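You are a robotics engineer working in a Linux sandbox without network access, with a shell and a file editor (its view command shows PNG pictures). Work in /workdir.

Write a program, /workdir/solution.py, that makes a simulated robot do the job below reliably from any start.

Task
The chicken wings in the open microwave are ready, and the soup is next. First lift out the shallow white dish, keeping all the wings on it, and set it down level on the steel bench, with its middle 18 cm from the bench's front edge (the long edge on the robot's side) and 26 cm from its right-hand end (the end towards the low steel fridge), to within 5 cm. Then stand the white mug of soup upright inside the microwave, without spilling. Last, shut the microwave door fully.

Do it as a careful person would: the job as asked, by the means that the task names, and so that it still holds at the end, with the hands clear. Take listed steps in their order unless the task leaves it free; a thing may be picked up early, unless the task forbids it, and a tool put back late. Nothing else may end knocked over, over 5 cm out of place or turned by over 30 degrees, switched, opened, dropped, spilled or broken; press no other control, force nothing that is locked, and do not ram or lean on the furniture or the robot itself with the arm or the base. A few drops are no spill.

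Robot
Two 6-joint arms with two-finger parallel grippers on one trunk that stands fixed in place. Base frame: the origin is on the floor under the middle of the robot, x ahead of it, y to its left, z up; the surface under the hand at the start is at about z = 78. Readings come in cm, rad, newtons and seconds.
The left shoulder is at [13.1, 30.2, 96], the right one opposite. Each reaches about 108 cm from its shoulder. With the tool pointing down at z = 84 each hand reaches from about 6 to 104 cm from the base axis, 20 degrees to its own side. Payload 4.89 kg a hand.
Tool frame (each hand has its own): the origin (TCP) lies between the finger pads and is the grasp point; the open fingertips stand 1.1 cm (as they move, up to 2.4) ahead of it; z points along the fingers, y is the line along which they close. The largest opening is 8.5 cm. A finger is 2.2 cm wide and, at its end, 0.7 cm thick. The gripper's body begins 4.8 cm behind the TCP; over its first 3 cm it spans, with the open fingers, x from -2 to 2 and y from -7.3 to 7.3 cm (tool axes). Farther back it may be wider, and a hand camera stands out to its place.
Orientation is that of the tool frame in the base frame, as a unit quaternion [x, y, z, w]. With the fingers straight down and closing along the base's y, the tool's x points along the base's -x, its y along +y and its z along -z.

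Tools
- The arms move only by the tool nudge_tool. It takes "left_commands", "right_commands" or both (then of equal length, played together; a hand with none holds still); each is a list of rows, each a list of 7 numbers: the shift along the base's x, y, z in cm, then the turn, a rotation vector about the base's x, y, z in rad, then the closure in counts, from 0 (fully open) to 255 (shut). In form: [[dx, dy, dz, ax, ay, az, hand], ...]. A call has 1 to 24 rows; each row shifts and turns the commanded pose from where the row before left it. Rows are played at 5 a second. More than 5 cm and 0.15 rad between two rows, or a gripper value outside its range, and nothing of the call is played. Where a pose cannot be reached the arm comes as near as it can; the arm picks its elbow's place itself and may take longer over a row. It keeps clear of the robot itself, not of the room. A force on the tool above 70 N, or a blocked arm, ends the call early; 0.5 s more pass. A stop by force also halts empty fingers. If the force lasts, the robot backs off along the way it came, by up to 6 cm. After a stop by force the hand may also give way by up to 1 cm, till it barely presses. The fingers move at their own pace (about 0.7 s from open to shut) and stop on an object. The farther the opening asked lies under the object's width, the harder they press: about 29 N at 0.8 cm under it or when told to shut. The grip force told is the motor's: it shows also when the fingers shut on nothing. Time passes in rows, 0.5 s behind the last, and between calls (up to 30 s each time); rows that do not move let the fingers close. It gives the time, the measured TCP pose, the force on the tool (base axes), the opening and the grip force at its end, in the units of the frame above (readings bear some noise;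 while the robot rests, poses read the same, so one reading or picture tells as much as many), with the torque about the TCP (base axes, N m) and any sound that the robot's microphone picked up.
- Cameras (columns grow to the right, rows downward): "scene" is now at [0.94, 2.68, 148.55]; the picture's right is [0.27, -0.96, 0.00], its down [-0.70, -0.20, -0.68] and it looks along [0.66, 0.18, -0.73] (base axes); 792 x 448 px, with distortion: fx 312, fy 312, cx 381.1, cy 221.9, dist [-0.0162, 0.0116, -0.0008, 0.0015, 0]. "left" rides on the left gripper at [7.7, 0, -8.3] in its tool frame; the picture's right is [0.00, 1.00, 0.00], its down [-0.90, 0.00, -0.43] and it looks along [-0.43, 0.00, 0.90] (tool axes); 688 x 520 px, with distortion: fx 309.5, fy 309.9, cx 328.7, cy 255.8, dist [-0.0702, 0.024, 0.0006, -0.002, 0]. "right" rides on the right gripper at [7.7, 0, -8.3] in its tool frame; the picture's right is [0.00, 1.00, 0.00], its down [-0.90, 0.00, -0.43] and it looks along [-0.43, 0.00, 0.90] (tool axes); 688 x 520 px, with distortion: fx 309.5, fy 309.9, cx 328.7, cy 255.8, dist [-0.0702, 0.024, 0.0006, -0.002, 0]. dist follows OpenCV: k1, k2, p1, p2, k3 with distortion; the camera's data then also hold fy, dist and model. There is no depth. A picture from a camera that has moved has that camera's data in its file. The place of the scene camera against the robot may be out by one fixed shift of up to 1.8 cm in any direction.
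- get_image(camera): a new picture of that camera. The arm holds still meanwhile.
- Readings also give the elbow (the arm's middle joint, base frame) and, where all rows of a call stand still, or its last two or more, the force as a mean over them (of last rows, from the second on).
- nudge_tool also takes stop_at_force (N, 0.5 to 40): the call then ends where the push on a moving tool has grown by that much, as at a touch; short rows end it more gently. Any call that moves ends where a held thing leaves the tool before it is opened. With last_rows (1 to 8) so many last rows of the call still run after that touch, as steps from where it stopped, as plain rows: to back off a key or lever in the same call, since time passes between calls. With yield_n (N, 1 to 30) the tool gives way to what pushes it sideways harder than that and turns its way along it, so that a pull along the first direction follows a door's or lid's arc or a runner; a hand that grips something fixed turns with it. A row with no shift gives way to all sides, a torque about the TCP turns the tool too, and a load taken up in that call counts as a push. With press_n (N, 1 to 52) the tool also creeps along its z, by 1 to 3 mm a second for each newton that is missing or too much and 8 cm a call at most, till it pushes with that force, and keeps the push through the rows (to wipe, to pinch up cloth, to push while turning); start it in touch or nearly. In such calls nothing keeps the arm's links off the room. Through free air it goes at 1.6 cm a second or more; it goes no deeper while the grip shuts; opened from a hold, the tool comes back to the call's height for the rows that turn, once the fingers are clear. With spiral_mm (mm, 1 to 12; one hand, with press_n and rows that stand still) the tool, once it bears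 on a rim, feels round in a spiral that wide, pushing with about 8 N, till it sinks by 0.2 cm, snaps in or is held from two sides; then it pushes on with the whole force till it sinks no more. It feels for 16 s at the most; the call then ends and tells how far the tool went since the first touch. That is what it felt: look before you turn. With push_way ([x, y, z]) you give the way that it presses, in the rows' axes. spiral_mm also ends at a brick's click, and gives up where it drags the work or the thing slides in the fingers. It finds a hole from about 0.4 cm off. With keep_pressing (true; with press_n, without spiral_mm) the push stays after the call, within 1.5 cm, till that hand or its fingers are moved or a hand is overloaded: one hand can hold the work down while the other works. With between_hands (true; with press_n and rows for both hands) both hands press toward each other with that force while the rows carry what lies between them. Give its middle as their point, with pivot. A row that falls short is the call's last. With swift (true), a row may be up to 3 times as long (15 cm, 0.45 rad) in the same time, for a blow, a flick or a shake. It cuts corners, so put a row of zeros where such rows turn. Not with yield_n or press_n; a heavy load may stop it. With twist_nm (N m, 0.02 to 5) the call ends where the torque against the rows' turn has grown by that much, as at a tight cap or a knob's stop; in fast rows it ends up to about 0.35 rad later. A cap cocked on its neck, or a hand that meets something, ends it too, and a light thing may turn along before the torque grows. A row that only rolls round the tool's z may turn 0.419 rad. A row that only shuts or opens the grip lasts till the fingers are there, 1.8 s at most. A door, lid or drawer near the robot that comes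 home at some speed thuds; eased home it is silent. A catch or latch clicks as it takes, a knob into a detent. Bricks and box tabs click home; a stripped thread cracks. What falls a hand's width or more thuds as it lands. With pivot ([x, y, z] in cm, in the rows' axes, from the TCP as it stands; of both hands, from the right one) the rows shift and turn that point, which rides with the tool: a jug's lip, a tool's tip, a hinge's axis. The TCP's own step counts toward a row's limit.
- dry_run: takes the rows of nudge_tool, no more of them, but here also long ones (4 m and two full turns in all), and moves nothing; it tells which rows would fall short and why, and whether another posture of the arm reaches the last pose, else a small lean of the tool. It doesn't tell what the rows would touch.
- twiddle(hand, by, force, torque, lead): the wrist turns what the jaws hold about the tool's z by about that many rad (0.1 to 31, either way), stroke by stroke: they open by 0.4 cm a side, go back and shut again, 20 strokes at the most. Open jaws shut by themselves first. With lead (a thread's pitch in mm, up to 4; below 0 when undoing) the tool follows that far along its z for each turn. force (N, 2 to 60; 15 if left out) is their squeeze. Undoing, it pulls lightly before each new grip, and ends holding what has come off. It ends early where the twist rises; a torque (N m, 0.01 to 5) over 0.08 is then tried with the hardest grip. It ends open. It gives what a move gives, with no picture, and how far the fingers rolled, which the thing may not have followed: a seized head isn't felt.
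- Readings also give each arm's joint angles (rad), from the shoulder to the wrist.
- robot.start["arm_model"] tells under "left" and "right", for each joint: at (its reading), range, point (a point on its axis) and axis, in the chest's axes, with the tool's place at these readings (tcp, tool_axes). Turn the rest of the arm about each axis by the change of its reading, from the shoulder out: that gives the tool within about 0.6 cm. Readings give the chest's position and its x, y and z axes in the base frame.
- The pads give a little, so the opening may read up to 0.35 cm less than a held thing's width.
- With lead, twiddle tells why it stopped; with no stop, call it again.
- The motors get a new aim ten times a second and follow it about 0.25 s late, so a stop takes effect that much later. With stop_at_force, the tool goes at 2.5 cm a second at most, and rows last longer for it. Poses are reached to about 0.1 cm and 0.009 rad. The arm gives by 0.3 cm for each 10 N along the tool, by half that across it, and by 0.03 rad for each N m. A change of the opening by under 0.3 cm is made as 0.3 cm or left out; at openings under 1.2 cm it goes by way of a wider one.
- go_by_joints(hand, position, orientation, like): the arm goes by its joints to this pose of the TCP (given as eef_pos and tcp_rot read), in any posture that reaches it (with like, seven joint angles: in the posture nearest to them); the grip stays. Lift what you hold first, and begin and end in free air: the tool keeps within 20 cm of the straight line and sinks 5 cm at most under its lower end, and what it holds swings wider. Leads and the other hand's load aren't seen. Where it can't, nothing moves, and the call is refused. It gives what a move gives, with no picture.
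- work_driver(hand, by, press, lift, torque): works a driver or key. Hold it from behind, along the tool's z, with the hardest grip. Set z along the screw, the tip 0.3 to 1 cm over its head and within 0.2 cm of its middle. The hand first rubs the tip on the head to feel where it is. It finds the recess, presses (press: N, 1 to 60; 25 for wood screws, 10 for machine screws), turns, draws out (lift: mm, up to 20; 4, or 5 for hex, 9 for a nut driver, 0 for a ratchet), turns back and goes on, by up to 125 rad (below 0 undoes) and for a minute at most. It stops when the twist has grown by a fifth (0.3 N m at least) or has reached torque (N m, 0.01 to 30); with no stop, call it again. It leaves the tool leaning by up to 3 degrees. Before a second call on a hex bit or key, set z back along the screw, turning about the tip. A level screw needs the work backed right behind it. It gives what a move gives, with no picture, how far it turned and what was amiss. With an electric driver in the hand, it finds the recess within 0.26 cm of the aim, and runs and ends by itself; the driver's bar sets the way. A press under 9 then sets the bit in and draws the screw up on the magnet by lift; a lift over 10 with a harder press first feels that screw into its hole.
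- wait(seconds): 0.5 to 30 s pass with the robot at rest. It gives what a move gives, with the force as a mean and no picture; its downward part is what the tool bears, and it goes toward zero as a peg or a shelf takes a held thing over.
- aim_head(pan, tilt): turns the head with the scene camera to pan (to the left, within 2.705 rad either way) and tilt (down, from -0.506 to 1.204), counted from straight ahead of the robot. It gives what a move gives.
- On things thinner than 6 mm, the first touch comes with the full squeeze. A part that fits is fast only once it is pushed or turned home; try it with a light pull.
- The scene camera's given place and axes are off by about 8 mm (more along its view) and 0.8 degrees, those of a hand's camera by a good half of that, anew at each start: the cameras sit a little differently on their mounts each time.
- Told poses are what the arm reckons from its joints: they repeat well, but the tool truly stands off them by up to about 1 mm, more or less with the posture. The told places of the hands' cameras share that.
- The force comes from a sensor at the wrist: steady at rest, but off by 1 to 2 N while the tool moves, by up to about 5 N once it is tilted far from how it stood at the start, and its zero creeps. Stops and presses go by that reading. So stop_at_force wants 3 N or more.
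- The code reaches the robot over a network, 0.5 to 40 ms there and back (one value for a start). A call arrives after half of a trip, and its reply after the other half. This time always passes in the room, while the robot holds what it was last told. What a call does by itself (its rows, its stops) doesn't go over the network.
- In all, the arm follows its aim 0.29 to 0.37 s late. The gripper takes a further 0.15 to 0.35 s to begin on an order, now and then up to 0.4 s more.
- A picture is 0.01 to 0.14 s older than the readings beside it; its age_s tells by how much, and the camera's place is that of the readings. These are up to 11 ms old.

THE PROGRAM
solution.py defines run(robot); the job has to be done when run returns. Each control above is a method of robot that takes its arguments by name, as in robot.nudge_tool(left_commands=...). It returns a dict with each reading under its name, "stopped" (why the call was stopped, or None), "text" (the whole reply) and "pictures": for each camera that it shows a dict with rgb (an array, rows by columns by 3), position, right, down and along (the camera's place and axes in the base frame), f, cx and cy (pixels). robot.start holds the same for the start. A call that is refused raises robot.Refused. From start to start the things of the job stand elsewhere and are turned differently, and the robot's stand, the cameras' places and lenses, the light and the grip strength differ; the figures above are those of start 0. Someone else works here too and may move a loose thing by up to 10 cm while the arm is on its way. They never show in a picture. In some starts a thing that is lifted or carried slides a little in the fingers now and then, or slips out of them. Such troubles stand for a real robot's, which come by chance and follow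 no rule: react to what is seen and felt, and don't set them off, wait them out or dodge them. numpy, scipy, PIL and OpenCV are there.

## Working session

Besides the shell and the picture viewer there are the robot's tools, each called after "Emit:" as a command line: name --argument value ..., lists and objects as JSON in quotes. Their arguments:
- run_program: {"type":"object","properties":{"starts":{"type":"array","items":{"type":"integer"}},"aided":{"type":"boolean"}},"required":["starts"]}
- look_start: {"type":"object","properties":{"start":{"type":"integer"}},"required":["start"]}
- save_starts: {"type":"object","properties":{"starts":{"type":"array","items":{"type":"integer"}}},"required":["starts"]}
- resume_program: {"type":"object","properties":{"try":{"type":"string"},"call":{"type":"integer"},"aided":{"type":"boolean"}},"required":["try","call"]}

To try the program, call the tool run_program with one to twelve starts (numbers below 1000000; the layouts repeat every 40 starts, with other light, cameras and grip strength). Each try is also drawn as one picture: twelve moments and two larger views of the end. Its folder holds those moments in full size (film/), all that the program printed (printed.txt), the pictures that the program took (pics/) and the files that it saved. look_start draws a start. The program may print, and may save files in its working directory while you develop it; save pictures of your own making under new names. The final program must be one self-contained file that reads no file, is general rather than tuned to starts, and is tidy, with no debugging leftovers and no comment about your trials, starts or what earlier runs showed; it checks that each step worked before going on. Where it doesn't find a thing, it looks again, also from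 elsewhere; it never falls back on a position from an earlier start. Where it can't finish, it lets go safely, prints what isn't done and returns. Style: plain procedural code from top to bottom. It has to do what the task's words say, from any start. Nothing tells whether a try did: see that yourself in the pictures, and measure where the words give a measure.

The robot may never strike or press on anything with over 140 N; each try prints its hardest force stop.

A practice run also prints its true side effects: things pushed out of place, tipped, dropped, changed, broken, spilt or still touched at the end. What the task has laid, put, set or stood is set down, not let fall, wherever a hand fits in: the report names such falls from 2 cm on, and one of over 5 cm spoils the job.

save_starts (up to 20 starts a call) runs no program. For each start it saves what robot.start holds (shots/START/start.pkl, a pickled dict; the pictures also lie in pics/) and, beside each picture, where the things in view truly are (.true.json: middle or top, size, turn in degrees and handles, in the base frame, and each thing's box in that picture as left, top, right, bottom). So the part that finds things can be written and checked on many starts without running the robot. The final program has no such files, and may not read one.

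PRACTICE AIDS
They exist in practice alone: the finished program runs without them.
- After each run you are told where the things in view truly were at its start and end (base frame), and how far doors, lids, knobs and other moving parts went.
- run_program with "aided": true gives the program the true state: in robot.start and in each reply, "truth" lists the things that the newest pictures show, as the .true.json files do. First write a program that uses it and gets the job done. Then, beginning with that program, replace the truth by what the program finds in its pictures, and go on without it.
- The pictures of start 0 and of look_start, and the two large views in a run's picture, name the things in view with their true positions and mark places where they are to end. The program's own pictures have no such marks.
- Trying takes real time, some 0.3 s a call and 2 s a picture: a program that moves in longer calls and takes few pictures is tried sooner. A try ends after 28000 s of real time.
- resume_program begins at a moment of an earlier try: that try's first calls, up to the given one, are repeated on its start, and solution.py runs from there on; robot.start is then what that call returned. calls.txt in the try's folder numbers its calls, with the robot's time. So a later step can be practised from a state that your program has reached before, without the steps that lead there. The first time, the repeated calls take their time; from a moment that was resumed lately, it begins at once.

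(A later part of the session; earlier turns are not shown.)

```bash
cd /workdir; ls; ls dev; ls runs | tail -20; wc -l dev/p*.py; cat dev/build.sh
```

```text
__pycache__
dev
dump.py
pics
runs
shots
solution.py
start0
base.py
build.sh
cam.py
common.py
e1.py
e2.py
e3.py
e4.py
e5.py
e6.py
full_aided.py
kin.py
lg.sh
logger.py
mont.py
off.py
p1_head.py
p2a_see.py
p2b_cal.py
p2c_room.py
p2d_things.py
p2e_looks.py
p3_steps.py
pp.py
shim.py
slides.py
stats.py
views.py
wings.py
x1.py
015_start14
016_start32
017_start12
017_start18
017_start31
017_start32
017_start7
017_start9
018_start0
018_start3
019_start100
019_start101
019_start102
019_start103
019_start104
019_start105
019_start106
019_start107
019_start112
019_start91
  178 dev/p1_head.py
   86 dev/p2a_see.py
   16 dev/p2b_cal.py
   77 dev/p2c_room.py
   99 dev/p2d_things.py
   75 dev/p2e_looks.py
  266 dev/p3_steps.py
    4 dev/pp.py
  801 total
#!/bin/bash
cd /workdir; { cat dev/p1_head.py; echo; cat dev/p2[a-e]_*.py; echo; cat dev/p3_steps.py dev/logger.py; } > solution.py; python3 -m py_compile solution.py && echo built
```

```bash
cd /workdir; cat dev/p1_head.py; cat dev/p3_steps.py
```

```text
"""Wings out of the microwave and onto the bench, soup in, door shut.

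Lengths are in cm, angles in degrees. The left arm does the work. Its tool is aimed by
(azimuth, pitch, roll): pitch 0 is level and 90 straight down; at roll 0 the hand camera is
under the fingers, at 90 on their left and at -90 on their right.
"""
from types import SimpleNamespace

import cv2
import numpy as np
from scipy.ndimage import map_coordinates
from scipy.optimize import least_squares
from scipy.spatial.transform import Rotation

UP = np.array([0.0, 0.0, 1.0])
BENCH_Z = 78.0
GOAL_FROM_FRONT, GOAL_FROM_END = 18.0, 26.0
OPEN = 8.5

# Sizes of the things. The microwave's frame stands at the middle of the front edge of its
# floor, with x into the cavity, y to the left and z up.
DISH_RADIUS, DISH_HEIGHT, DISH_WALL_SLOPE = 11.2, 2.7, 62.0
MUG_RADIUS, MUG_HEIGHT = 3.9, 9.5
CAVITY_Y = (-18.4, 17.9)
PANEL_X, PANEL_Y, PANEL_Z = -2.6, (-32.5, -24.6), (-0.5, 26.5)
HINGE, DOOR_FACE, DOOR_WIDTH, DOOR_Z = (-1.6, 20.05), -1.4, 43.0, (-4.9, 30.8)


class Unfinished(Exception):
    """A step failed for good."""


# ------------------------------------------------------------------ geometry

def heading(azimuth):
    return np.array([np.cos(np.radians(azimuth)), np.sin(np.radians(azimuth)), 0.0])


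def bearing(vector):
    return np.degrees(np.arctan2(vector[1], vector[0]))


def wrap(angle):
    return (angle + 180) % 360 - 180


def at_height(point, z):
    return np.array([point[0], point[1], z])


def apart(a, b):
    return np.hypot(a[0] - b[0], a[1] - b[1])


def from_frame(frame, points):
    """Base coordinates of points given in a frame (x, y, z, yaw)."""
    return points @ np.array([heading(frame[3]), heading(frame[3] + 90), UP]) + frame[:3]


def into_frame(frame, points):
    return from_frame([0, 0, 0, -frame[3]], points - frame[:3])


def tool_turn(aim):
    return Rotation.from_euler("ZYZ", [aim[0], 90 + aim[1], aim[2]], degrees=True)


def pointing(aim):
    return tool_turn(aim).apply(UP)


def finger_reach(opening):
    """How far the fingertips stand ahead of the TCP: they swing on links 5.7 cm long."""
    return np.sqrt(5.7 ** 2 - (opening / 2 - 0.55) ** 2) - 3.27


# ------------------------------------------------------------------ moving

def tcp(rig):
    return np.array(rig.now["left_eef_pos"])


def attitude(rig):
    return Rotation.from_quat(rig.now["left_tcp_rot"])


def lift_force(rig):
    return -rig.now["left_ft_force"][2]


def play(rig, path, **guard):
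    """Run through (place, aim, opening) poses, one a row. Returns why it stopped, or None."""
    place, turn, rows = tcp(rig), attitude(rig), []
    for next_place, aim, opening in path:
        next_turn = tool_turn(aim)
        change = [*(next_place - place), *(next_turn * turn.inv()).as_rotvec()]
        rows.append([*map(float, change), round(255 * (1 - opening / OPEN))])
        place, turn = next_place, next_turn
    rig.now = rig.robot.nudge_tool(left_commands=rows, **guard)
    rig.clicked |= "click" in str(rig.now.get("heard"))
    _, rig.aim, rig.opening = path[-1]
    if rig.now["stopped"]:
        rig.aim = min((aim for _, aim, _ in path),
                      key=lambda aim: (tool_turn(aim) * attitude(rig).inv()).magnitude())
    return rig.now["stopped"]


def glide(rig, place, aim=None, opening=None, step=4.0, bend=0.0):
    """Go to a pose with a soft start and stop, by about step cm a row at most, on a line whose
    middle is shifted by bend. True if it got there."""
    start, start_aim = tcp(rig), np.array(rig.aim, float)
    swing = np.zeros(3) if aim is None else np.array(aim) - start_aim
    opening = rig.opening if opening is None else opening
    rows = 1.5 * max(np.linalg.norm(place - start) / step,
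                     (np.linalg.norm(swing[:2]) + abs(swing[2])) / min(8.0, 4 * step), 1.0)
    legs = int(np.ceil(rows / 24))
    share = np.linspace(0, 1, int(np.ceil(rows / legs)) + 1)[1:]
    for leg in range(legs):
        path = [(start + s * (place - start + 4 * (1 - s) * bend), start_aim + s * swing, opening)
                for s in (leg + share ** 2 * (3 - 2 * share)) / legs]
        if play(rig, path):
            return False
    return np.linalg.norm(tcp(rig) - place) < 1.0


def move(rig, *pose, **manner):
    if not glide(rig, *pose, **manner):
        raise Unfinished(rig.now["stopped"] or "a pose is out of the arm's reach")


def feel(rig, place, force, step=0.3):
    """Creep along a line to a place. True if something was touched on the way."""
    start = tcp(rig)
    count = max(1, int(np.ceil(np.linalg.norm(place - start) / step)))
    path = [(start + (place - start) * (k + 1) / count, rig.aim, rig.opening)
            for k in range(count)]
    return any(play(rig, path[k:k + 24], stop_at_force=force) for k in range(0, count, 24))


def set_fingers(rig, opening):
    """Open or shut the fingers where they are, and return the width they come to."""
    rig.opening = opening
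    row = [0, 0, 0, 0, 0, 0, round(255 * (1 - opening / OPEN))]
    rig.now = rig.robot.nudge_tool(left_commands=[row] * 4)
    return rig.now["left_gripper_width"]


def arm_plane(rig, wrist):
    """Azimuth of the upright plane in which the arm folds, 13.4 cm to the left of its wrist."""
    aside = np.arcsin(min(1.0, 13.4 / apart(wrist, rig.shoulder)))
    return bearing(wrist - rig.shoulder) + np.degrees(aside)


def flip_wrist(rig, oven):
    """Change between the two postures of the wrist, in the free air to the right of the door.
    In the flipped one its joints lie above a level tool instead of hanging under it."""
    wrist = from_frame(oven, [-50, -22, 22])
    side = np.sign(rig.now["left_joint angles"][5])
    before, after = [(arm_plane(rig, wrist) - 90, 25 * s, 0) for s in (side, -side)]
    move(rig, wrist + 24.2 * pointing(before), before)
    joints = list(rig.now["left_joint angles"])
    joints[5] *= -1
    rig.now = rig.robot.go_by_joints(hand="left", like=joints,
                                     position=(wrist + 24.2 * pointing(after)).tolist(),
                                     orientation=tool_turn(after).as_quat().tolist())
    if rig.now["stopped"] or rig.now["left_joint angles"][5] * side > 0:
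        raise Unfinished("the wrist did not flip")
    rig.aim = after


def park_right_arm(rig):
    shift = np.array([42.0, -45.0, 125.0]) - rig.now["right_eef_pos"]
    count = int(np.linalg.norm(shift) / 4) + 1
    rig.now = rig.robot.nudge_tool(right_commands=[[*(shift / count).tolist(), 0, 0, 0, 0]] * count)
    if rig.now["stopped"]:
        raise Unfinished("the right arm could not get out of the way")


# ------------------------------------------------------------------ the dish

def drag_dish_out(rig, oven, dish, gap):
    """Pinch the dish's wall and slide it till it overhangs the microwave's floor, with the gap
    between the wings towards the hand. Returns its place, with the floor's height as felt."""
    aim = (oven[3] + 12, DISH_WALL_SLOPE, 90)
    pinch = 0.9 * UP - 10.05 * heading(aim[0]) - 2.4 * pointing(aim)
    move(rig, dish + pinch - 5 * pointing(aim), aim, 1.7)
    closer = find_dish_rim(look(rig), dish, lamp_lit=True)
    if closer is None or apart(closer, dish) > 0.6:
        return None
    touched = feel(rig, dish + pinch + 1.5 * pointing(aim), 7)
    floor = tcp(rig)[2] - 2.85
    result = None
    if touched and abs(floor - dish[2]) < 0.9 and 0.15 < set_fingers(rig, 0) < 0.9:
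        aim = (aim[0] + np.clip(oven[3] + 15 - gap, -5, 25), *aim[1:])
        result = at_height(from_frame(oven, [5.2, -2.5, 0]), floor)
        move(rig, result - 10.9 * heading(aim[0]) + 3.05 * UP, aim, step=0.8)
    set_fingers(rig, 1.7)
    move(rig, tcp(rig) - 5 * pointing(aim))
    return result


def clamp_dish(rig, dish, azimuth):
    """With the hand level, put one finger under the dish and one on its rim, and lift it."""
    grasp = dish + DISH_HEIGHT / 2 * UP - 9.5 * heading(azimuth)
    outside = grasp + 0.2 * UP - 6 * heading(azimuth)
    move(rig, outside, (azimuth, 0, -90), 4.4)
    if not feel(rig, grasp + 0.2 * UP, 7, 0.4):
        move(rig, grasp)
        empty = lift_force(rig)
        if abs(set_fingers(rig, DISH_HEIGHT - 0.45) - DISH_HEIGHT) < 0.25:
            lifted = glide(rig, grasp + 3 * UP, step=0.6)
            level = abs(rig.now["left_gripper_width"] - DISH_HEIGHT) < 0.2
            if lifted and level and lift_force(rig) - empty > 4.5:
                rig.held = "dish"
                return True
            move(rig, grasp, step=0.6)
        set_fingers(rig, 4.4)
    move(rig, outside, step=1.0)
    return False


def lay_dish_down(rig):
    """The gripper is too deep to reach the bench level, so the dish's far edge lands first.
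    Then the lower finger lets the near edge down and is drawn out from under it."""
    azimuth = rig.aim[0]

    def by_fingertip(tip, pitch, opening):
        aim = (azimuth, pitch, -90)
        return tip - tool_turn(aim).apply([0, opening / 2, finger_reach(opening)]), aim, opening

    move(rig, at_height(tcp(rig), BENCH_Z + 7), (azimuth, 13, -90), step=1.5)
    feel(rig, at_height(tcp(rig), BENCH_Z + 5.3), 5, 0.25)
    high = tcp(rig) + tool_turn(rig.aim).apply([0, 1.35, finger_reach(2.7)])
    low = at_height(high, BENCH_Z + 1.6)
    out = at_height(high, BENCH_Z + 0.8) - 1.2 * heading(azimuth)
    rig.held = None
    lower = [by_fingertip(high + s * (low - high), 13 + 5 * s, 2.7 + 4.3 * s)
             for s in np.linspace(0, 1, 13)]
    steepen = [by_fingertip(low + s * (out - low), 18 + 24 * s, min(OPEN, 7 + 4 * s))
               for s in np.linspace(0, 1, 13)[1:]]
    if play(rig, lower) or play(rig, steepen):
        raise Unfinished("the hand was stopped while it let the dish down")
    move(rig, tcp(rig) - 4.5 * heading(azimuth), step=0.6)
    move(rig, tcp(rig) - heading(azimuth) + 18 * UP)


def take_dish_out(rig, oven, goal):
    for _ in range(4):
        dish, gap = look_at_dish_in_oven(rig, oven)
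        dish = drag_dish_out(rig, oven, dish, gap)
        if dish is None:
            continue
        floor = dish[2]
        if rig.spot is None and apart(look_for_mug(rig, oven), goal) < 22:
            stage_mug(rig, oven)
        dish, gap = look_at_dish_in_oven(rig, oven)
        azimuth = np.clip(gap, oven[3] + 12, oven[3] + 22)
        flip_wrist(rig, oven)
        move(rig, from_frame(oven, [-30, -14, 15]), (oven[3] + 10, 0, -90))
        for _ in range(2):
            move(rig, at_height(dish, floor + 14) - 23 * heading(azimuth), (azimuth, 0, -90), OPEN)
            dish = find_dish_rim(look(rig), at_height(dish, floor), lamp_lit=False)
            if dish is None or not 3 < into_frame(oven, dish)[0] < 6.2:
                break
            if clamp_dish(rig, at_height(dish, floor), azimuth):
                carry_dish(rig, oven, goal)
                return
        flip_wrist(rig, oven)
    raise Unfinished("found no firm hold on the dish")


def carry_dish(rig, oven, goal):
    azimuth = bearing(goal - rig.shoulder) + 35.5
    over_goal = at_height(goal, tcp(rig)[2]) - 8.2 * heading(azimuth)
    move(rig, over_goal, (azimuth, 4, -90), step=4.3, bend=3.5 * heading(oven[3] + 110))
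    lay_dish_down(rig)
    flip_wrist(rig, oven)


def settle_dish(rig, goal):
    """Look at the dish on the bench, and push it to its place if it stands off."""
    above = poses_at([*goal, 0], ([2, 0, 30], (0, 90, 0)), ([8, 8, 36], (0, 90, 0)))
    for _ in range(3):
        dish = look_for(rig, "the dish on the bench", above,
                        lambda view: find_dish(view, goal, lamp_lit=False))
        if apart(dish, goal) < 2.5:
            return
        way = bearing(goal - dish)
        start = dish - (DISH_RADIUS + 3) * heading(way) + 3.4 * UP
        move(rig, start + 12 * UP, (wrap(2 * way + 180) / 2, 90, 0), 0)
        if not feel(rig, start, 7, 0.5):
            feel(rig, goal - (DISH_RADIUS + 0.7) * heading(way) + 3.4 * UP, 12)
        move(rig, tcp(rig) - heading(way) + 12 * UP)
    raise Unfinished("the dish is not at its place")


# ------------------------------------------------------------------ the mug

def mug_hangs(rig):
    """The fingers are on the mug and bear its weight."""
    return (abs(rig.now["left_gripper_width"] - 2 * MUG_RADIUS) < 0.5
            and lift_force(rig) - rig.empty > 2.5)


def grasp_mug(rig, grasp, aim):
    """Lower the open fingers round the mug, shut them and lift. True if the mug came along."""
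    move(rig, grasp + 6.5 * UP, aim, OPEN)
    if not feel(rig, grasp, 7, 0.5):
        rig.empty = lift_force(rig)
        if abs(set_fingers(rig, 0) - 2 * MUG_RADIUS) < 0.5:
            rig.held = "mug"
            return carry_mug(rig, grasp + 2.2 * UP, step=0.8)
        set_fingers(rig, OPEN)
    move(rig, at_height(tcp(rig), BENCH_Z + 20), step=2)
    return False


def carry_mug(rig, place, aim=None, step=2.2):
    """Carry the mug low over the bench. If it has slipped down, leave it there: False."""
    if glide(rig, place, aim, step=step) and mug_hangs(rig):
        return True
    stand_mug(rig, BENCH_Z + 5)
    move(rig, at_height(tcp(rig), BENCH_Z + 20), step=2)
    return False


def stand_mug(rig, lowest):
    """Lower the mug till it stands, with the TCP no lower than given, and let go."""
    if rig.now["left_gripper_width"] > MUG_RADIUS:
        if not feel(rig, at_height(tcp(rig), lowest), 7):
            raise Unfinished("felt nothing under the mug")
    set_fingers(rig, OPEN)
    rig.held = None


def stage_mug(rig, oven, mug=None):
    """Take the mug from above and stand it before the microwave, its handle pointing in."""
    if rig.spot is None:
        poses = poses_at(oven, ([-38, -12, 16], (0, 80, 0)), ([-44, -18, 20], (10, 75, 0)))
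        rig.spot = look_for(rig, "a free spot before the microwave", poses,
                            lambda view: find_free_spot(view, oven))
    for _ in range(6):
        mug, handle, aim = look_at_mug_from_above(rig, oven, mug)
        if not grasp_mug(rig, mug + 6.5 * UP, aim):
            continue
        turned = (oven[3] + 17 - wrap(handle - aim[0]), 90, 0)
        start, end = into_frame(oven, np.array([tcp(rig), at_height(rig.spot, tcp(rig)[2])]))
        corner = np.array([max(start[0], -58), end[1], end[2]])
        legs = np.linspace(corner, end, 2 + int(abs(end[0] - corner[0]) / 12))
        if all(carry_mug(rig, from_frame(oven, leg), turned) for leg in legs):
            stand_mug(rig, BENCH_Z + 5)
            move(rig, at_height(tcp(rig), BENCH_Z + 20), step=2)
            return
        mug = tcp(rig)
    raise Unfinished("found no firm hold on the mug")


def put_mug_in(rig, oven):
    aim = (oven[3] + 17, 30, 0)
    inside = from_frame(oven, [9.5, -2.5, 0])
    for attempt in range(5):
        if attempt or rig.spot is None:
            stage_mug(rig, oven)
        move(rig, rig.spot + 19 * UP, (aim[0], 60, 0), OPEN)
        mug = find_mug(look(rig), rig.spot, 10)
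        if mug is None or apart(mug, rig.spot) > 2:
            continue
        if not grasp_mug(rig, mug + 6.8 * UP - 0.3 * heading(aim[0]), aim):
            continue
        for back in (28, 0):
            move(rig, inside + 9.3 * UP - back * heading(oven[3] + 12), step=2.6)
            if rig.now["left_gripper_width"] < MUG_RADIUS:
                raise Unfinished("the mug slipped out of the fingers")
        stand_mug(rig, inside[2] + 5.8)
        move(rig, tcp(rig) - 9 * heading(aim[0]), step=1.2)
        move(rig, from_frame(oven, [-14, -8, 18]))
        look_for(rig, "the mug upright in the microwave", into_cavity(oven),
                 lambda view: find_mug_rim(view, inside))
        return
    raise Unfinished("found no firm hold on the mug")


# ------------------------------------------------------------------ the door

def door_pose(oven, angle, clearance):
    """The pose with the shut fingertips just off the door's outer face, above its handle."""
    aim = (oven[3] - 0.55 * angle, 45, 0)
    tips = from_frame(door_frame(oven, angle), [-1.5 - clearance, -35, 25.7])
    return tips - 2.4 * pointing(aim), aim, 0


def shut_door(rig, oven):
    poses = poses_at(oven, ([-42, -14, 18], (38, 20, 0)), ([-46, -20, 24], (30, 25, 0)))
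    angle = look_for(rig, "the door", poses, lambda view: find_door_angle(view, oven))
    place, aim, _ = door_pose(oven, angle, 6)
    move(rig, from_frame(oven, [-48, -8, 40]), (oven[3], 60, 0), 0)
    move(rig, place + 14 * UP, aim)
    move(rig, place)
    move(rig, *door_pose(oven, angle, 0.3), step=1.0)
    rig.clicked = False
    arc = [door_pose(oven, a, 0.3) for a in np.append(np.arange(angle, 6, -2.0), 6)]
    for k in range(0, len(arc), 24):
        if play(rig, arc[k:k + 24]):
            raise Unfinished("the door is blocked")
    shut = door_pose(oven, 0, 0)[0]
    touched = feel(rig, shut + 2 * heading(oven[3]), 20, 0.2)
    short = (shut - tcp(rig)) @ heading(oven[3])
    move(rig, tcp(rig) - 15 * heading(oven[3]))
    if not rig.clicked and (not touched or short > 1.2):
        raise Unfinished("the door did not come home")


# ------------------------------------------------------------------ the job

def let_go(rig):
    """Set down whatever is held, and take the hand a little away."""
    if rig.held == "dish":
        lay_dish_down(rig)
    elif rig.held == "mug":
        stand_mug(rig, BENCH_Z + 5)
        glide(rig, tcp(rig) - 8 * pointing(rig.aim), step=1.0)


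def run(robot):
    shoulder = np.add(robot.start["chest position"], robot.start["arm_model"]["left"]["point"][0])
    rig = SimpleNamespace(robot=robot, now=robot.start, aim=(0, 90, 0), opening=OPEN, held=None,
                          shoulder=shoulder, mount=np.zeros(3), spot=None, clicked=False)
    to_do = ["set the dish on the bench", "stand the mug in the microwave", "shut the door"]
    try:
        park_right_arm(rig)
        oven, goal = survey(rig)
        take_dish_out(rig, oven, goal)
        settle_dish(rig, goal)
        to_do.pop(0)
        put_mug_in(rig, oven)
        to_do.pop(0)
        shut_door(rig, oven)
        print("Done: the dish is on the bench, the mug is in the microwave, the door is shut.")
    except (Unfinished, robot.Refused) as trouble:
        print(f"Stopped: {trouble}. Not done: {', '.join(to_do)}.")
        try:
            let_go(rig)
        except (Unfinished, robot.Refused) as trouble:
            print(f"Could not let go properly: {trouble}.")
```

```bash
cd /workdir; cat dev/p2[a-e]_*.py; cat dev/logger.py
```

```text
DBG={}
# ------------------------------------------------------------------ seeing

def look(rig):
    """A picture from the left hand's camera, with the camera's place put right."""
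    view = SimpleNamespace(**rig.robot.get_image(camera="left")["pictures"]["left"])
    view.position = view.position + attitude(rig).apply(rig.mount)
    view.axes = np.array([view.right, view.down, view.along])
    colour = cv2.GaussianBlur(np.float32(view.rgb), (0, 0), 0.8) / 255 + 0.03
    view.light = colour.mean(axis=2)
    cast = np.median(colour / view.light[..., None], axis=(0, 1))
    view.red, view.green, view.blue = np.moveaxis(colour / cast, 2, 0)
    return view


def project(view, points):
    x, y, z = np.moveaxis((points - view.position) @ view.axes.T, -1, 0)
    x, y = x / np.maximum(z, 0.1), y / np.maximum(z, 0.1)
    k1, k2, p1, p2, k3 = view.dist
    r2 = x * x + y * y
    radial = 1 + r2 * (k1 + r2 * (k2 + r2 * k3))
    x, y = (x * radial + 2 * p1 * x * y + p2 * (r2 + 2 * x * x),
            y * radial + 2 * p2 * x * y + p1 * (r2 + 2 * y * y))
    return np.stack([view.f * x + view.cx, view.fy * y + view.cy], axis=-1)


def sight_lines(view, pixels):
    lens = np.array([[view.f, 0, view.cx], [0, view.fy, view.cy], [0, 0, 1]])
    flat = cv2.undistortPoints(np.float64(pixels).reshape(-1, 1, 2), lens, np.float64(view.dist))
    return cv2.convertPointsToHomogeneous(flat)[:, 0] @ view.axes


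def sample(image, pixels):
    """The image between its pixels; NaN outside it."""
    return map_coordinates(image, [pixels[..., 1], pixels[..., 0]], order=1, cval=np.nan)


def strokes(*corners, spacing=0.5):
    """A line through the corners as short strokes: an array of (start, end) pairs."""
    runs = [np.linspace(a, b, 2 + int(np.linalg.norm(np.subtract(b, a)) / spacing))
            for a, b in zip(corners, corners[1:])]
    return np.concatenate([np.stack([run[:-1], run[1:]], axis=1) for run in runs])


def ring(radius, count=90):
    turn = np.linspace(0, 2 * np.pi, count + 1)
    points = radius * np.stack([np.cos(turn), np.sin(turn), 0 * turn], axis=1)
    return np.stack([points[:-1], points[1:]], axis=1)


def in_picture(view, outline):
    """The middles of an outline's strokes in the picture, and the normals to their left."""
    start, end = np.moveaxis(project(view, outline), -2, 0)
    normal = (end - start)[..., ::-1] * [1, -1]
    return (start + end) / 2, normal / (np.linalg.norm(normal, axis=-1, keepdims=True) + 1e-9)


def step_across(image, middle, normal):
    """By how much the image is higher on the normal's side."""
    return np.nan_to_num(sample(image, middle + normal) - sample(image, middle - normal))


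def fit_outline(view, parts, place, guess, reaches, signed=True):
    """Move outlines till they lie on edges. Parts are (outline, image) pairs, the image being
    higher to the outline's left; place(values, points) puts them in the room. Returns the
    values and the share of the strokes that met an edge."""
    outline = np.concatenate([part for part, _ in parts])

    def misses(values):
        middle = in_picture(view, place(values, outline.reshape(-1, 3)).reshape(-1, 2, 3))[0]
        return np.sum((middle - edge) * normal, axis=1)[clear]

    for reach in reaches:
        offsets = np.arange(-reach, reach + 0.1, 0.2)[:, None, None]
        middle, normal = in_picture(view, place(guess, outline.reshape(-1, 3)).reshape(-1, 2, 3))
        cuts = np.cumsum([len(part) for part, _ in parts])[:-1]
        steps = np.hstack([step_across(image, m + offsets * n, n) for (_, image), m, n
                           in zip(parts, np.split(middle, cuts), np.split(normal, cuts))])
        steps = steps if signed else abs(steps)
        best = steps.argmax(axis=0)
        edge = middle + offsets[best, 0] * normal
        clear = (steps.max(axis=0) > 0.012) & (best > 0) & (best < len(offsets) - 1)
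        if clear.mean() < 0.2:
            return guess, 0.0
        guess = least_squares(misses, guess, loss="cauchy", f_scale=reach / 4).x
    return guess, np.sum(abs(misses(guess)) < 1) / len(outline)


def find_mount_error(rig, view):
    """How far the camera sits off its nominal place, in the tool's axes, or None. It follows
    from where the dark tips of the open fingers show against the wall."""
    edges = np.array([[(0.93, 4.36, 1.03), (0.93, 4.9, 1.03)],
                      [(-0.8, 4.26, 1.1), (0.8, 4.26, 1.1)],
                      [(-1.1, 4.26, -2.2), (-1.1, 4.26, 0.7)]])
    finger = np.concatenate([strokes(*edge, spacing=0.08) for edge in edges])
    fingers = np.concatenate([finger, finger[:, ::-1] * [1, -1, 1]])
    error, share = fit_outline(
        view, [(fingers, view.light)],
        lambda error, points: tcp(rig) + attitude(rig).apply(points - error),
        np.zeros(3), (30, 15, 7, 3, 2))
    DBG.update(share=share)
    return error if share > 0.55 else None


def find_panel(view):
    """The middle of the microwave's keypad, a blue patch round a green key, or None."""
    blue = np.uint8(view.blue > 1.45 * view.red)
    green = view.green > 1.25 * np.maximum(view.red, view.blue)
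    blue = cv2.morphologyEx(blue | green, cv2.MORPH_CLOSE, np.ones((5, 5)))
    patches = cv2.findContours(blue, cv2.RETR_EXTERNAL, cv2.CHAIN_APPROX_NONE)[0]
    for patch in sorted(patches, key=cv2.contourArea, reverse=True)[:5]:
        inside = cv2.drawContours(np.zeros_like(blue), [patch], 0, 1, cv2.FILLED) > 0
        if inside.sum() > 1000 and 0.01 < green[inside].mean() < 0.1:
            lines = sight_lines(view, patch)
            lines /= np.linalg.norm(lines[:, :2], axis=1, keepdims=True)
            distance = np.ptp(PANEL_Z) / np.ptp(lines[:, 2])
            return view.position + distance * (lines.min(axis=0) + lines.max(axis=0)) / 2
    return None


def find_oven(view):
    """The microwave's frame, from the outlines of its keypad and its lit cavity, or None."""
    panel = find_panel(view)
    if panel is None:
        return None
    (right, left), (low, high) = PANEL_Y, PANEL_Z
    keypad = np.concatenate([strokes((PANEL_X, *a), (PANEL_X, *b), spacing=0.3) for a, b in (
        [(left - 1, low), (right + 1, low)], [(right, low + 1), (right, high - 1)],
        [(right + 1, high), (left - 1, high)], [(left, high - 1), (left, low + 1)])])
    right, left = CAVITY_Y
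    cavity = strokes((0, left, 20), (0, left, 0), (0, right, 0), (0, right, 20))
    parts = [(keypad, view.blue - view.red), (cavity, 2 * view.red - 1.5 * view.blue)]
    middle = [PANEL_X, np.mean(PANEL_Y), np.mean(PANEL_Z)]
    fits = [fit_outline(view, parts, from_frame,
                        np.array([*(panel - from_frame([0, 0, 0, yaw], middle)), yaw]), (9, 5, 3, 2))
            for yaw in (-12, -4, 4, 12)]
    oven, share = max(fits, key=lambda fit: fit[1])
    DBG.update(share=share,panel=panel,parts=parts)
    return oven if share > 0.62 else None


def door_frame(oven, angle):
    return np.array([*from_frame(oven, [*HINGE, 0]), oven[3] - angle])


def find_door_angle(view, oven):
    """How far the door stands open, from the outline of its black inside, or None."""
    (low, high), x, end = DOOR_Z, DOOR_FACE, -DOOR_WIDTH
    face = strokes((x, -8, low), (x, end, low), (x, end, high), (x, -8, high))
    angles = np.arange(25.0, 110.0, 0.5)
    middle, normal = in_picture(view, np.array([from_frame(door_frame(oven, angle), face)
                                                for angle in angles]))
    votes = np.tanh(step_across(np.log(view.light), middle, 3 * normal)).mean(axis=1)
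    DBG.update(votes=votes,face=face,angles=angles)
    return angles[votes.argmax()] if votes.max() > 0.3 else None


def find_bench(view):
    """A frame at the bench's front right corner, or None. The flat top shows brighter than the
    floor beside it and than its rounded front, which is 1 cm deep."""
    front, end = strokes((1, 40, 0), (1, 1, 0), spacing=2), strokes((2, 0, 0), (25, 0, 0), spacing=1)
    below = at_height(view.position, BENCH_Z)
    corners = level_grid(below + [0, -30, 0], 24, 0.6).reshape(-1, 1, 1, 3)
    best = (0, None)
    for yaw in np.arange(-12.0, 13.0, 1.5):
        votes = 1
        for edge in (front, end):
            middle, normal = in_picture(view, corners + from_frame([0, 0, 0, yaw], edge))
            steps = step_across(view.light, middle, 3 * normal)
            votes = votes * np.maximum(np.tanh(steps / 0.1).mean(axis=1), 0)
        best = max(best, (votes.max(), [*corners[votes.argmax(), 0, 0, :2], yaw]), key=lambda b: b[0])
    DBG.update(best=best)
    if best[0] < 0.4:
        return None
    (x, y, yaw), share = fit_outline(
        view, [(front, view.light), (end, view.light)],
        lambda values, points: from_frame([*values[:2], BENCH_Z, values[2]], points), best[1], (5, 3))
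    DBG.update(share=share)
    return np.array([x, y, BENCH_Z, yaw]) if share > 0.6 else None


def level_grid(middle, half, cell):
    """Points that cover a level square."""
    steps = np.arange(-half, half + cell / 2, cell)
    return middle + np.stack(np.meshgrid(steps, steps, [0], indexing="ij"), axis=-1)[:, :, 0]


def food_at(view, points):
    """Where the red-brown of the sauce or the soup shows."""
    return sample(view.red / view.green, project(view, points)) > 1.5


def food_patches(view, near, span, least, most):
    """The middles of the patches of food with an area between two limits, nearest first."""
    grid = level_grid(near, span, 0.3)
    food = cv2.morphologyEx(np.uint8(food_at(view, grid)), cv2.MORPH_OPEN, np.ones((3, 3)))
    count, labels = cv2.connectedComponents(cv2.dilate(food, np.ones((9, 9))))
    patches = [grid[(labels == k) & (food > 0)] for k in range(1, count)]
    return sorted((patch.mean(axis=0) for patch in patches if least < len(patch) * 0.09 < most),
                  key=lambda middle: apart(middle, near))


def find_rim(view, image, radius, height, near, signed=True, least=0.5):
    """The foot of a round thing that stands within 4 cm of a place, from its rim, or None."""
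    grid, rim = level_grid(near, 4, 0.2).reshape(-1, 3), ring(radius) + height * UP
    steps = step_across(image, *in_picture(view, grid[:, None, None] + rim))
    votes = np.tanh((steps if signed else abs(steps)) / 0.04).mean(axis=1)
    foot, share = fit_outline(view, [(rim, image)], np.add, grid[votes.argmax()], (4, 3, 2), signed)
    DBG.update(share=share, vote=votes.max(), foot=foot)
    return foot if share > least and abs(foot[2] - near[2]) < 1.5 else None


def find_dish_rim(view, near, lamp_lit):
    """Under the microwave's lamp the rim is brighter than all round it; elsewhere the steel
    may outshine it."""
    return find_rim(view, view.blue, DISH_RADIUS, DISH_HEIGHT - 0.25, near, lamp_lit)


def find_mug_rim(view, near):
    """The inner edge of the rim shows best, against the dark inside."""
    return find_rim(view, -view.green, MUG_RADIUS - 0.34, MUG_HEIGHT, near, least=0.7)


def find_dish(view, near, lamp_lit):
    for wings in food_patches(view, near + DISH_HEIGHT * UP, 25, 60, 400):
        dish = find_dish_rim(view, at_height(wings, near[2]), lamp_lit)
        if dish is not None:
            return dish
    return None


def find_mug(view, near, span):
    for soup in food_patches(view, near + 6.5 * UP, span, 3, 60):
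        mug = find_mug_rim(view, at_height(soup, near[2]))
        if mug is not None:
            return mug
    return None


def find_gap(view, dish, wished):
    """The azimuth, near the wished one, along which a finger comes over the rim and meets the
    least of the wings."""
    azimuths = wished + np.arange(-30.0, 31.0)
    under_finger = level_grid(np.array([-8.0, 0, 2.3]), 2.4, 0.2).reshape(-1, 3)
    weight = np.exp(-(under_finger[:, 1] / 1.6) ** 2)
    met = [np.average(food_at(view, from_frame([*dish, azimuth], under_finger)), weights=weight)
           for azimuth in azimuths]
    DBG['met']=np.array(met)
    return azimuths[np.argmin(met + 0.001 * abs(azimuths - wished))]


def find_handle(view, mug):
    """The azimuth at which both sides of the mug's handle show from above, or None."""
    bow = np.array([(4.8, 0, 8.1), (5.8, 0, 8.2), (6.8, 0, 7.5), (7.1, 0, 6.8)])
    sides = np.array([strokes(*(bow + [0, y, 0]), spacing=0.2) for y in (-0.6, 0.6)])
    middle, normal = in_picture(view, np.array([from_frame([*mug, azimuth], sides)
                                                for azimuth in range(360)]))
    across = abs(step_across(view.light, middle, normal))
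    along = abs(step_across(view.light, middle, normal[..., ::-1] * [1, -1]))
    plain = np.tanh(np.maximum(across - 2 * along, 0) / 0.05).mean(axis=2)
    votes = np.sqrt(plain.prod(axis=1))
    rivals = votes[abs(wrap(np.arange(360) - votes.argmax())) > 30]
    DBG.update(hv=votes)
    return votes.argmax() if votes.max() > max(0.15, 1.5 * rivals.max()) else None


def find_free_spot(view, oven):
    """A piece of bare steel before the microwave, as near as may be to its middle, or None."""
    smooth = [cv2.GaussianBlur(np.log(shade), (0, 0), 1.5) for shade in (view.red, view.blue)]
    sharp = np.max([abs(cv2.Laplacian(shade, -1, ksize=5)) for shade in smooth], axis=0)
    square = level_grid(np.zeros(3), 6, 0.25)
    disc = square[np.linalg.norm(square, axis=-1) < 6]
    wished = at_height(from_frame(oven, [-26.7, -10, 0]), BENCH_Z)
    DBG['sharp']=sharp
    for spot in sorted(level_grid(wished, 4, 2).reshape(-1, 3), key=lambda s: apart(s, wished)):
        if np.mean(sample(sharp, project(view, spot + disc)) < 1.1) > 0.99:
            return spot
    return None


# ------------------------------------------------------------------ looking

def look_for(rig, what, poses, finder):
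    """Look from one pose after the other till the finder returns something."""
    for place, aim in poses:
        move(rig, place, aim, OPEN)
        found = finder(look(rig))
        if found is not None:
            return found
    raise Unfinished(f"could not see {what}")


def poses_at(frame, *poses):
    return [(from_frame(frame, place), (frame[3] + aim[0], *aim[1:])) for place, aim in poses]


def over_bench(oven):
    return poses_at(oven, ([-62, -19, 23], (0, 90, 0)), ([-57, -8, 28], (0, 90, 0)),
                    ([-60, -30, 28], (20, 85, 0)))


def into_cavity(oven):
    return poses_at(oven, ([-12, -6, 15], (12, 62, 90)), ([-14, -11, 17], (15, 55, 90)),
                    ([-13, -1, 16], (5, 62, 90)))


def survey(rig):
    """Returns the microwave's frame and the dish's place on the bench."""
    ahead = poses_at([*rig.shoulder, 0], ([48, -15, 19], (10, 12, 0)),
                     ([45, -25, 24], (30, 20, 0)), ([48, -30, 19], (-15, 12, 0)))
    oven = look_for(rig, "the microwave", ahead, find_oven)
    before = poses_at(oven, ([-42, -14, 19], (10, 12, 0)), ([-46, -18, 22], (12, 5, 0)),
                      ([-40, -10, 24], (0, 10, 0)))
    rig.mount = look_for(rig, "the fingertips", before, lambda view: find_mount_error(rig, view))
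    oven = look_for(rig, "the microwave", before, find_oven)
    bench = look_for(rig, "the bench's corner", over_bench(oven), find_bench)
    return oven, from_frame(bench, [GOAL_FROM_FRONT, GOAL_FROM_END, 0])


def look_at_dish_in_oven(rig, oven):
    """Returns the dish's foot and the azimuth along which a finger passes between the wings."""
    def finder(view):
        dish = find_dish(view, from_frame(oven, [10, 0, 0]), lamp_lit=True)
        return None if dish is None else (dish, find_gap(view, dish, oven[3] + 15))

    return look_for(rig, "the dish in the microwave", into_cavity(oven), finder)


def look_for_mug(rig, oven):
    middle = at_height(from_frame(oven, [-52, -3, 0]), BENCH_Z)
    return look_for(rig, "the mug", over_bench(oven), lambda view: find_mug(view, middle, 32))


def look_at_mug_from_above(rig, oven, mug):
    """Returns the mug's foot, the azimuth of its handle and an aim for a grasp beside it.
    From straight above, the handle stands out as a bar that points away from the mug's middle."""
    for swing in (-90, -60, -110, -75, -45, -90):
        guess = look_for_mug(rig, oven) if mug is None else at_height(mug, BENCH_Z)
        aim = (arm_plane(rig, guess) + swing, 90, 0)
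        move(rig, at_height(guess, BENCH_Z + 26) + 6 * heading(aim[0]), aim, OPEN)
        view = look(rig)
        mug = find_mug(view, at_height(guess, BENCH_Z), 16)
        handle = None if mug is None or apart(mug, guess) > 2.5 else find_handle(view, mug)
        if handle is None:
            continue
        plane = arm_plane(rig, mug)
        aim = (plane + np.clip(wrap(handle - plane), -160, 160), 90, 0)
        move(rig, mug + 16 * UP, aim)
        guess, mug = mug, find_mug(look(rig), mug, 16)
        if mug is not None and apart(mug, guess) < 1:
            return mug, handle, aim
    raise Unfinished("could not make out the mug and its handle")



import pickle, inspect
_LOG=open('log.txt','w'); _T={}
def log(*a): print(*a,file=_LOG,flush=True)
def _r(x): return None if x is None else np.round(np.array(x,float),2).tolist()
_run=run
class _Spy:
    def __init__(s,r): s.r=r; s.start=r.start; s.Refused=r.Refused; s.n=0; s.p=0; s.last=r.start; _T.update({t['name']:t for t in r.start.get('truth') or []})
    def __getattr__(s,k):
        def f(**kw):
            l=getattr(s.r,k)(**kw); s.n+=1
            tr={t['name']:t for t in l.get('truth') or []}; _T.update(tr)
            st=inspect.stack(0)
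            who=[x.function for x in st[1:6] if x.function not in('play','<genexpr>','glide','look')][:2]
            if k=='get_image':
                s.p+=1; name=st[2].frame.f_locals.get('what',who[0]).replace('the ','').replace(' ','_').replace("'",'')[:18]
                pickle.dump(dict(l['pictures'][kw['camera']],truth=dict(_T),tcp=s.last['left_eef_pos'],quat=s.last['left_tcp_rot'],width=s.last['left_gripper_width'],mount=st[1].frame.f_locals['rig'].mount),open(f'{s.p:02d}_{name}.pkl','wb'))
                log(s.n,'PIC',s.p,name); return l
            s.last=l
            log(s.n,'/'.join(who),l['time'],'p',l['left_eef_pos'],'F',l['left_ft_force'],'w',l['left_gripper_width'],'gf',l['left_finger_force'],('STOP '+l['stopped'][:90]) if l['stopped'] else '',l.get('heard') or '',
                *[f"{n[-4:]}{tr[n]['centre']}{tr[n]['yaw']:.0f}/{tr[n]['tilt']}" for n in('wing dish','mug') if n in tr],*(['wt',[t['tilt'] for t in tr.values() if 'chick' in t['name']]] if tr else []))
            return l
        return f
def _watch(name):
    g=globals()[name]
    def f(*a,**k):
        DBG.clear(); r=g(*a,**k); t=None
        if _T and r is not None:
            if 'mug' in name and 'mug' in _T: m=_T['mug']; t=r-at_height(np.array(m['centre'])-1.9*heading(m['yaw']),m['centre'][2]-4.7)
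            if 'dish' in name and 'wing dish' in _T: t=r-_T['wing dish']['centre']+1.4*UP
            if 'handle' in name: t=wrap(r-_T['mug']['yaw'])
            if 'gap' in name: t=r-_T['wing dish']['yaw']-90
        x=[]
        if 'hv' in DBG: v=DBG['hv']; x=[v.max(),v[abs(wrap(np.arange(360)-v.argmax()))>30].max()]
        if 'votes' in DBG: x=[DBG['votes'].max()]
        if 'best' in DBG: x=[DBG['best'][0]]
        log('   SEE',name,_r(r),*(['err',_r(t)] if t is not None else []),'q',_r([DBG[k] for k in('share','vote') if k in DBG]+x),*([_r(DBG['foot'])] if r is None and 'foot' in DBG else []))
        return r
    globals()[name]=f
for _n in 'find_oven find_mount_error find_bench find_dish_rim find_mug_rim find_gap find_handle find_free_spot find_door_angle'.split(): _watch(_n)
def run(robot): _run(_Spy(robot))
```

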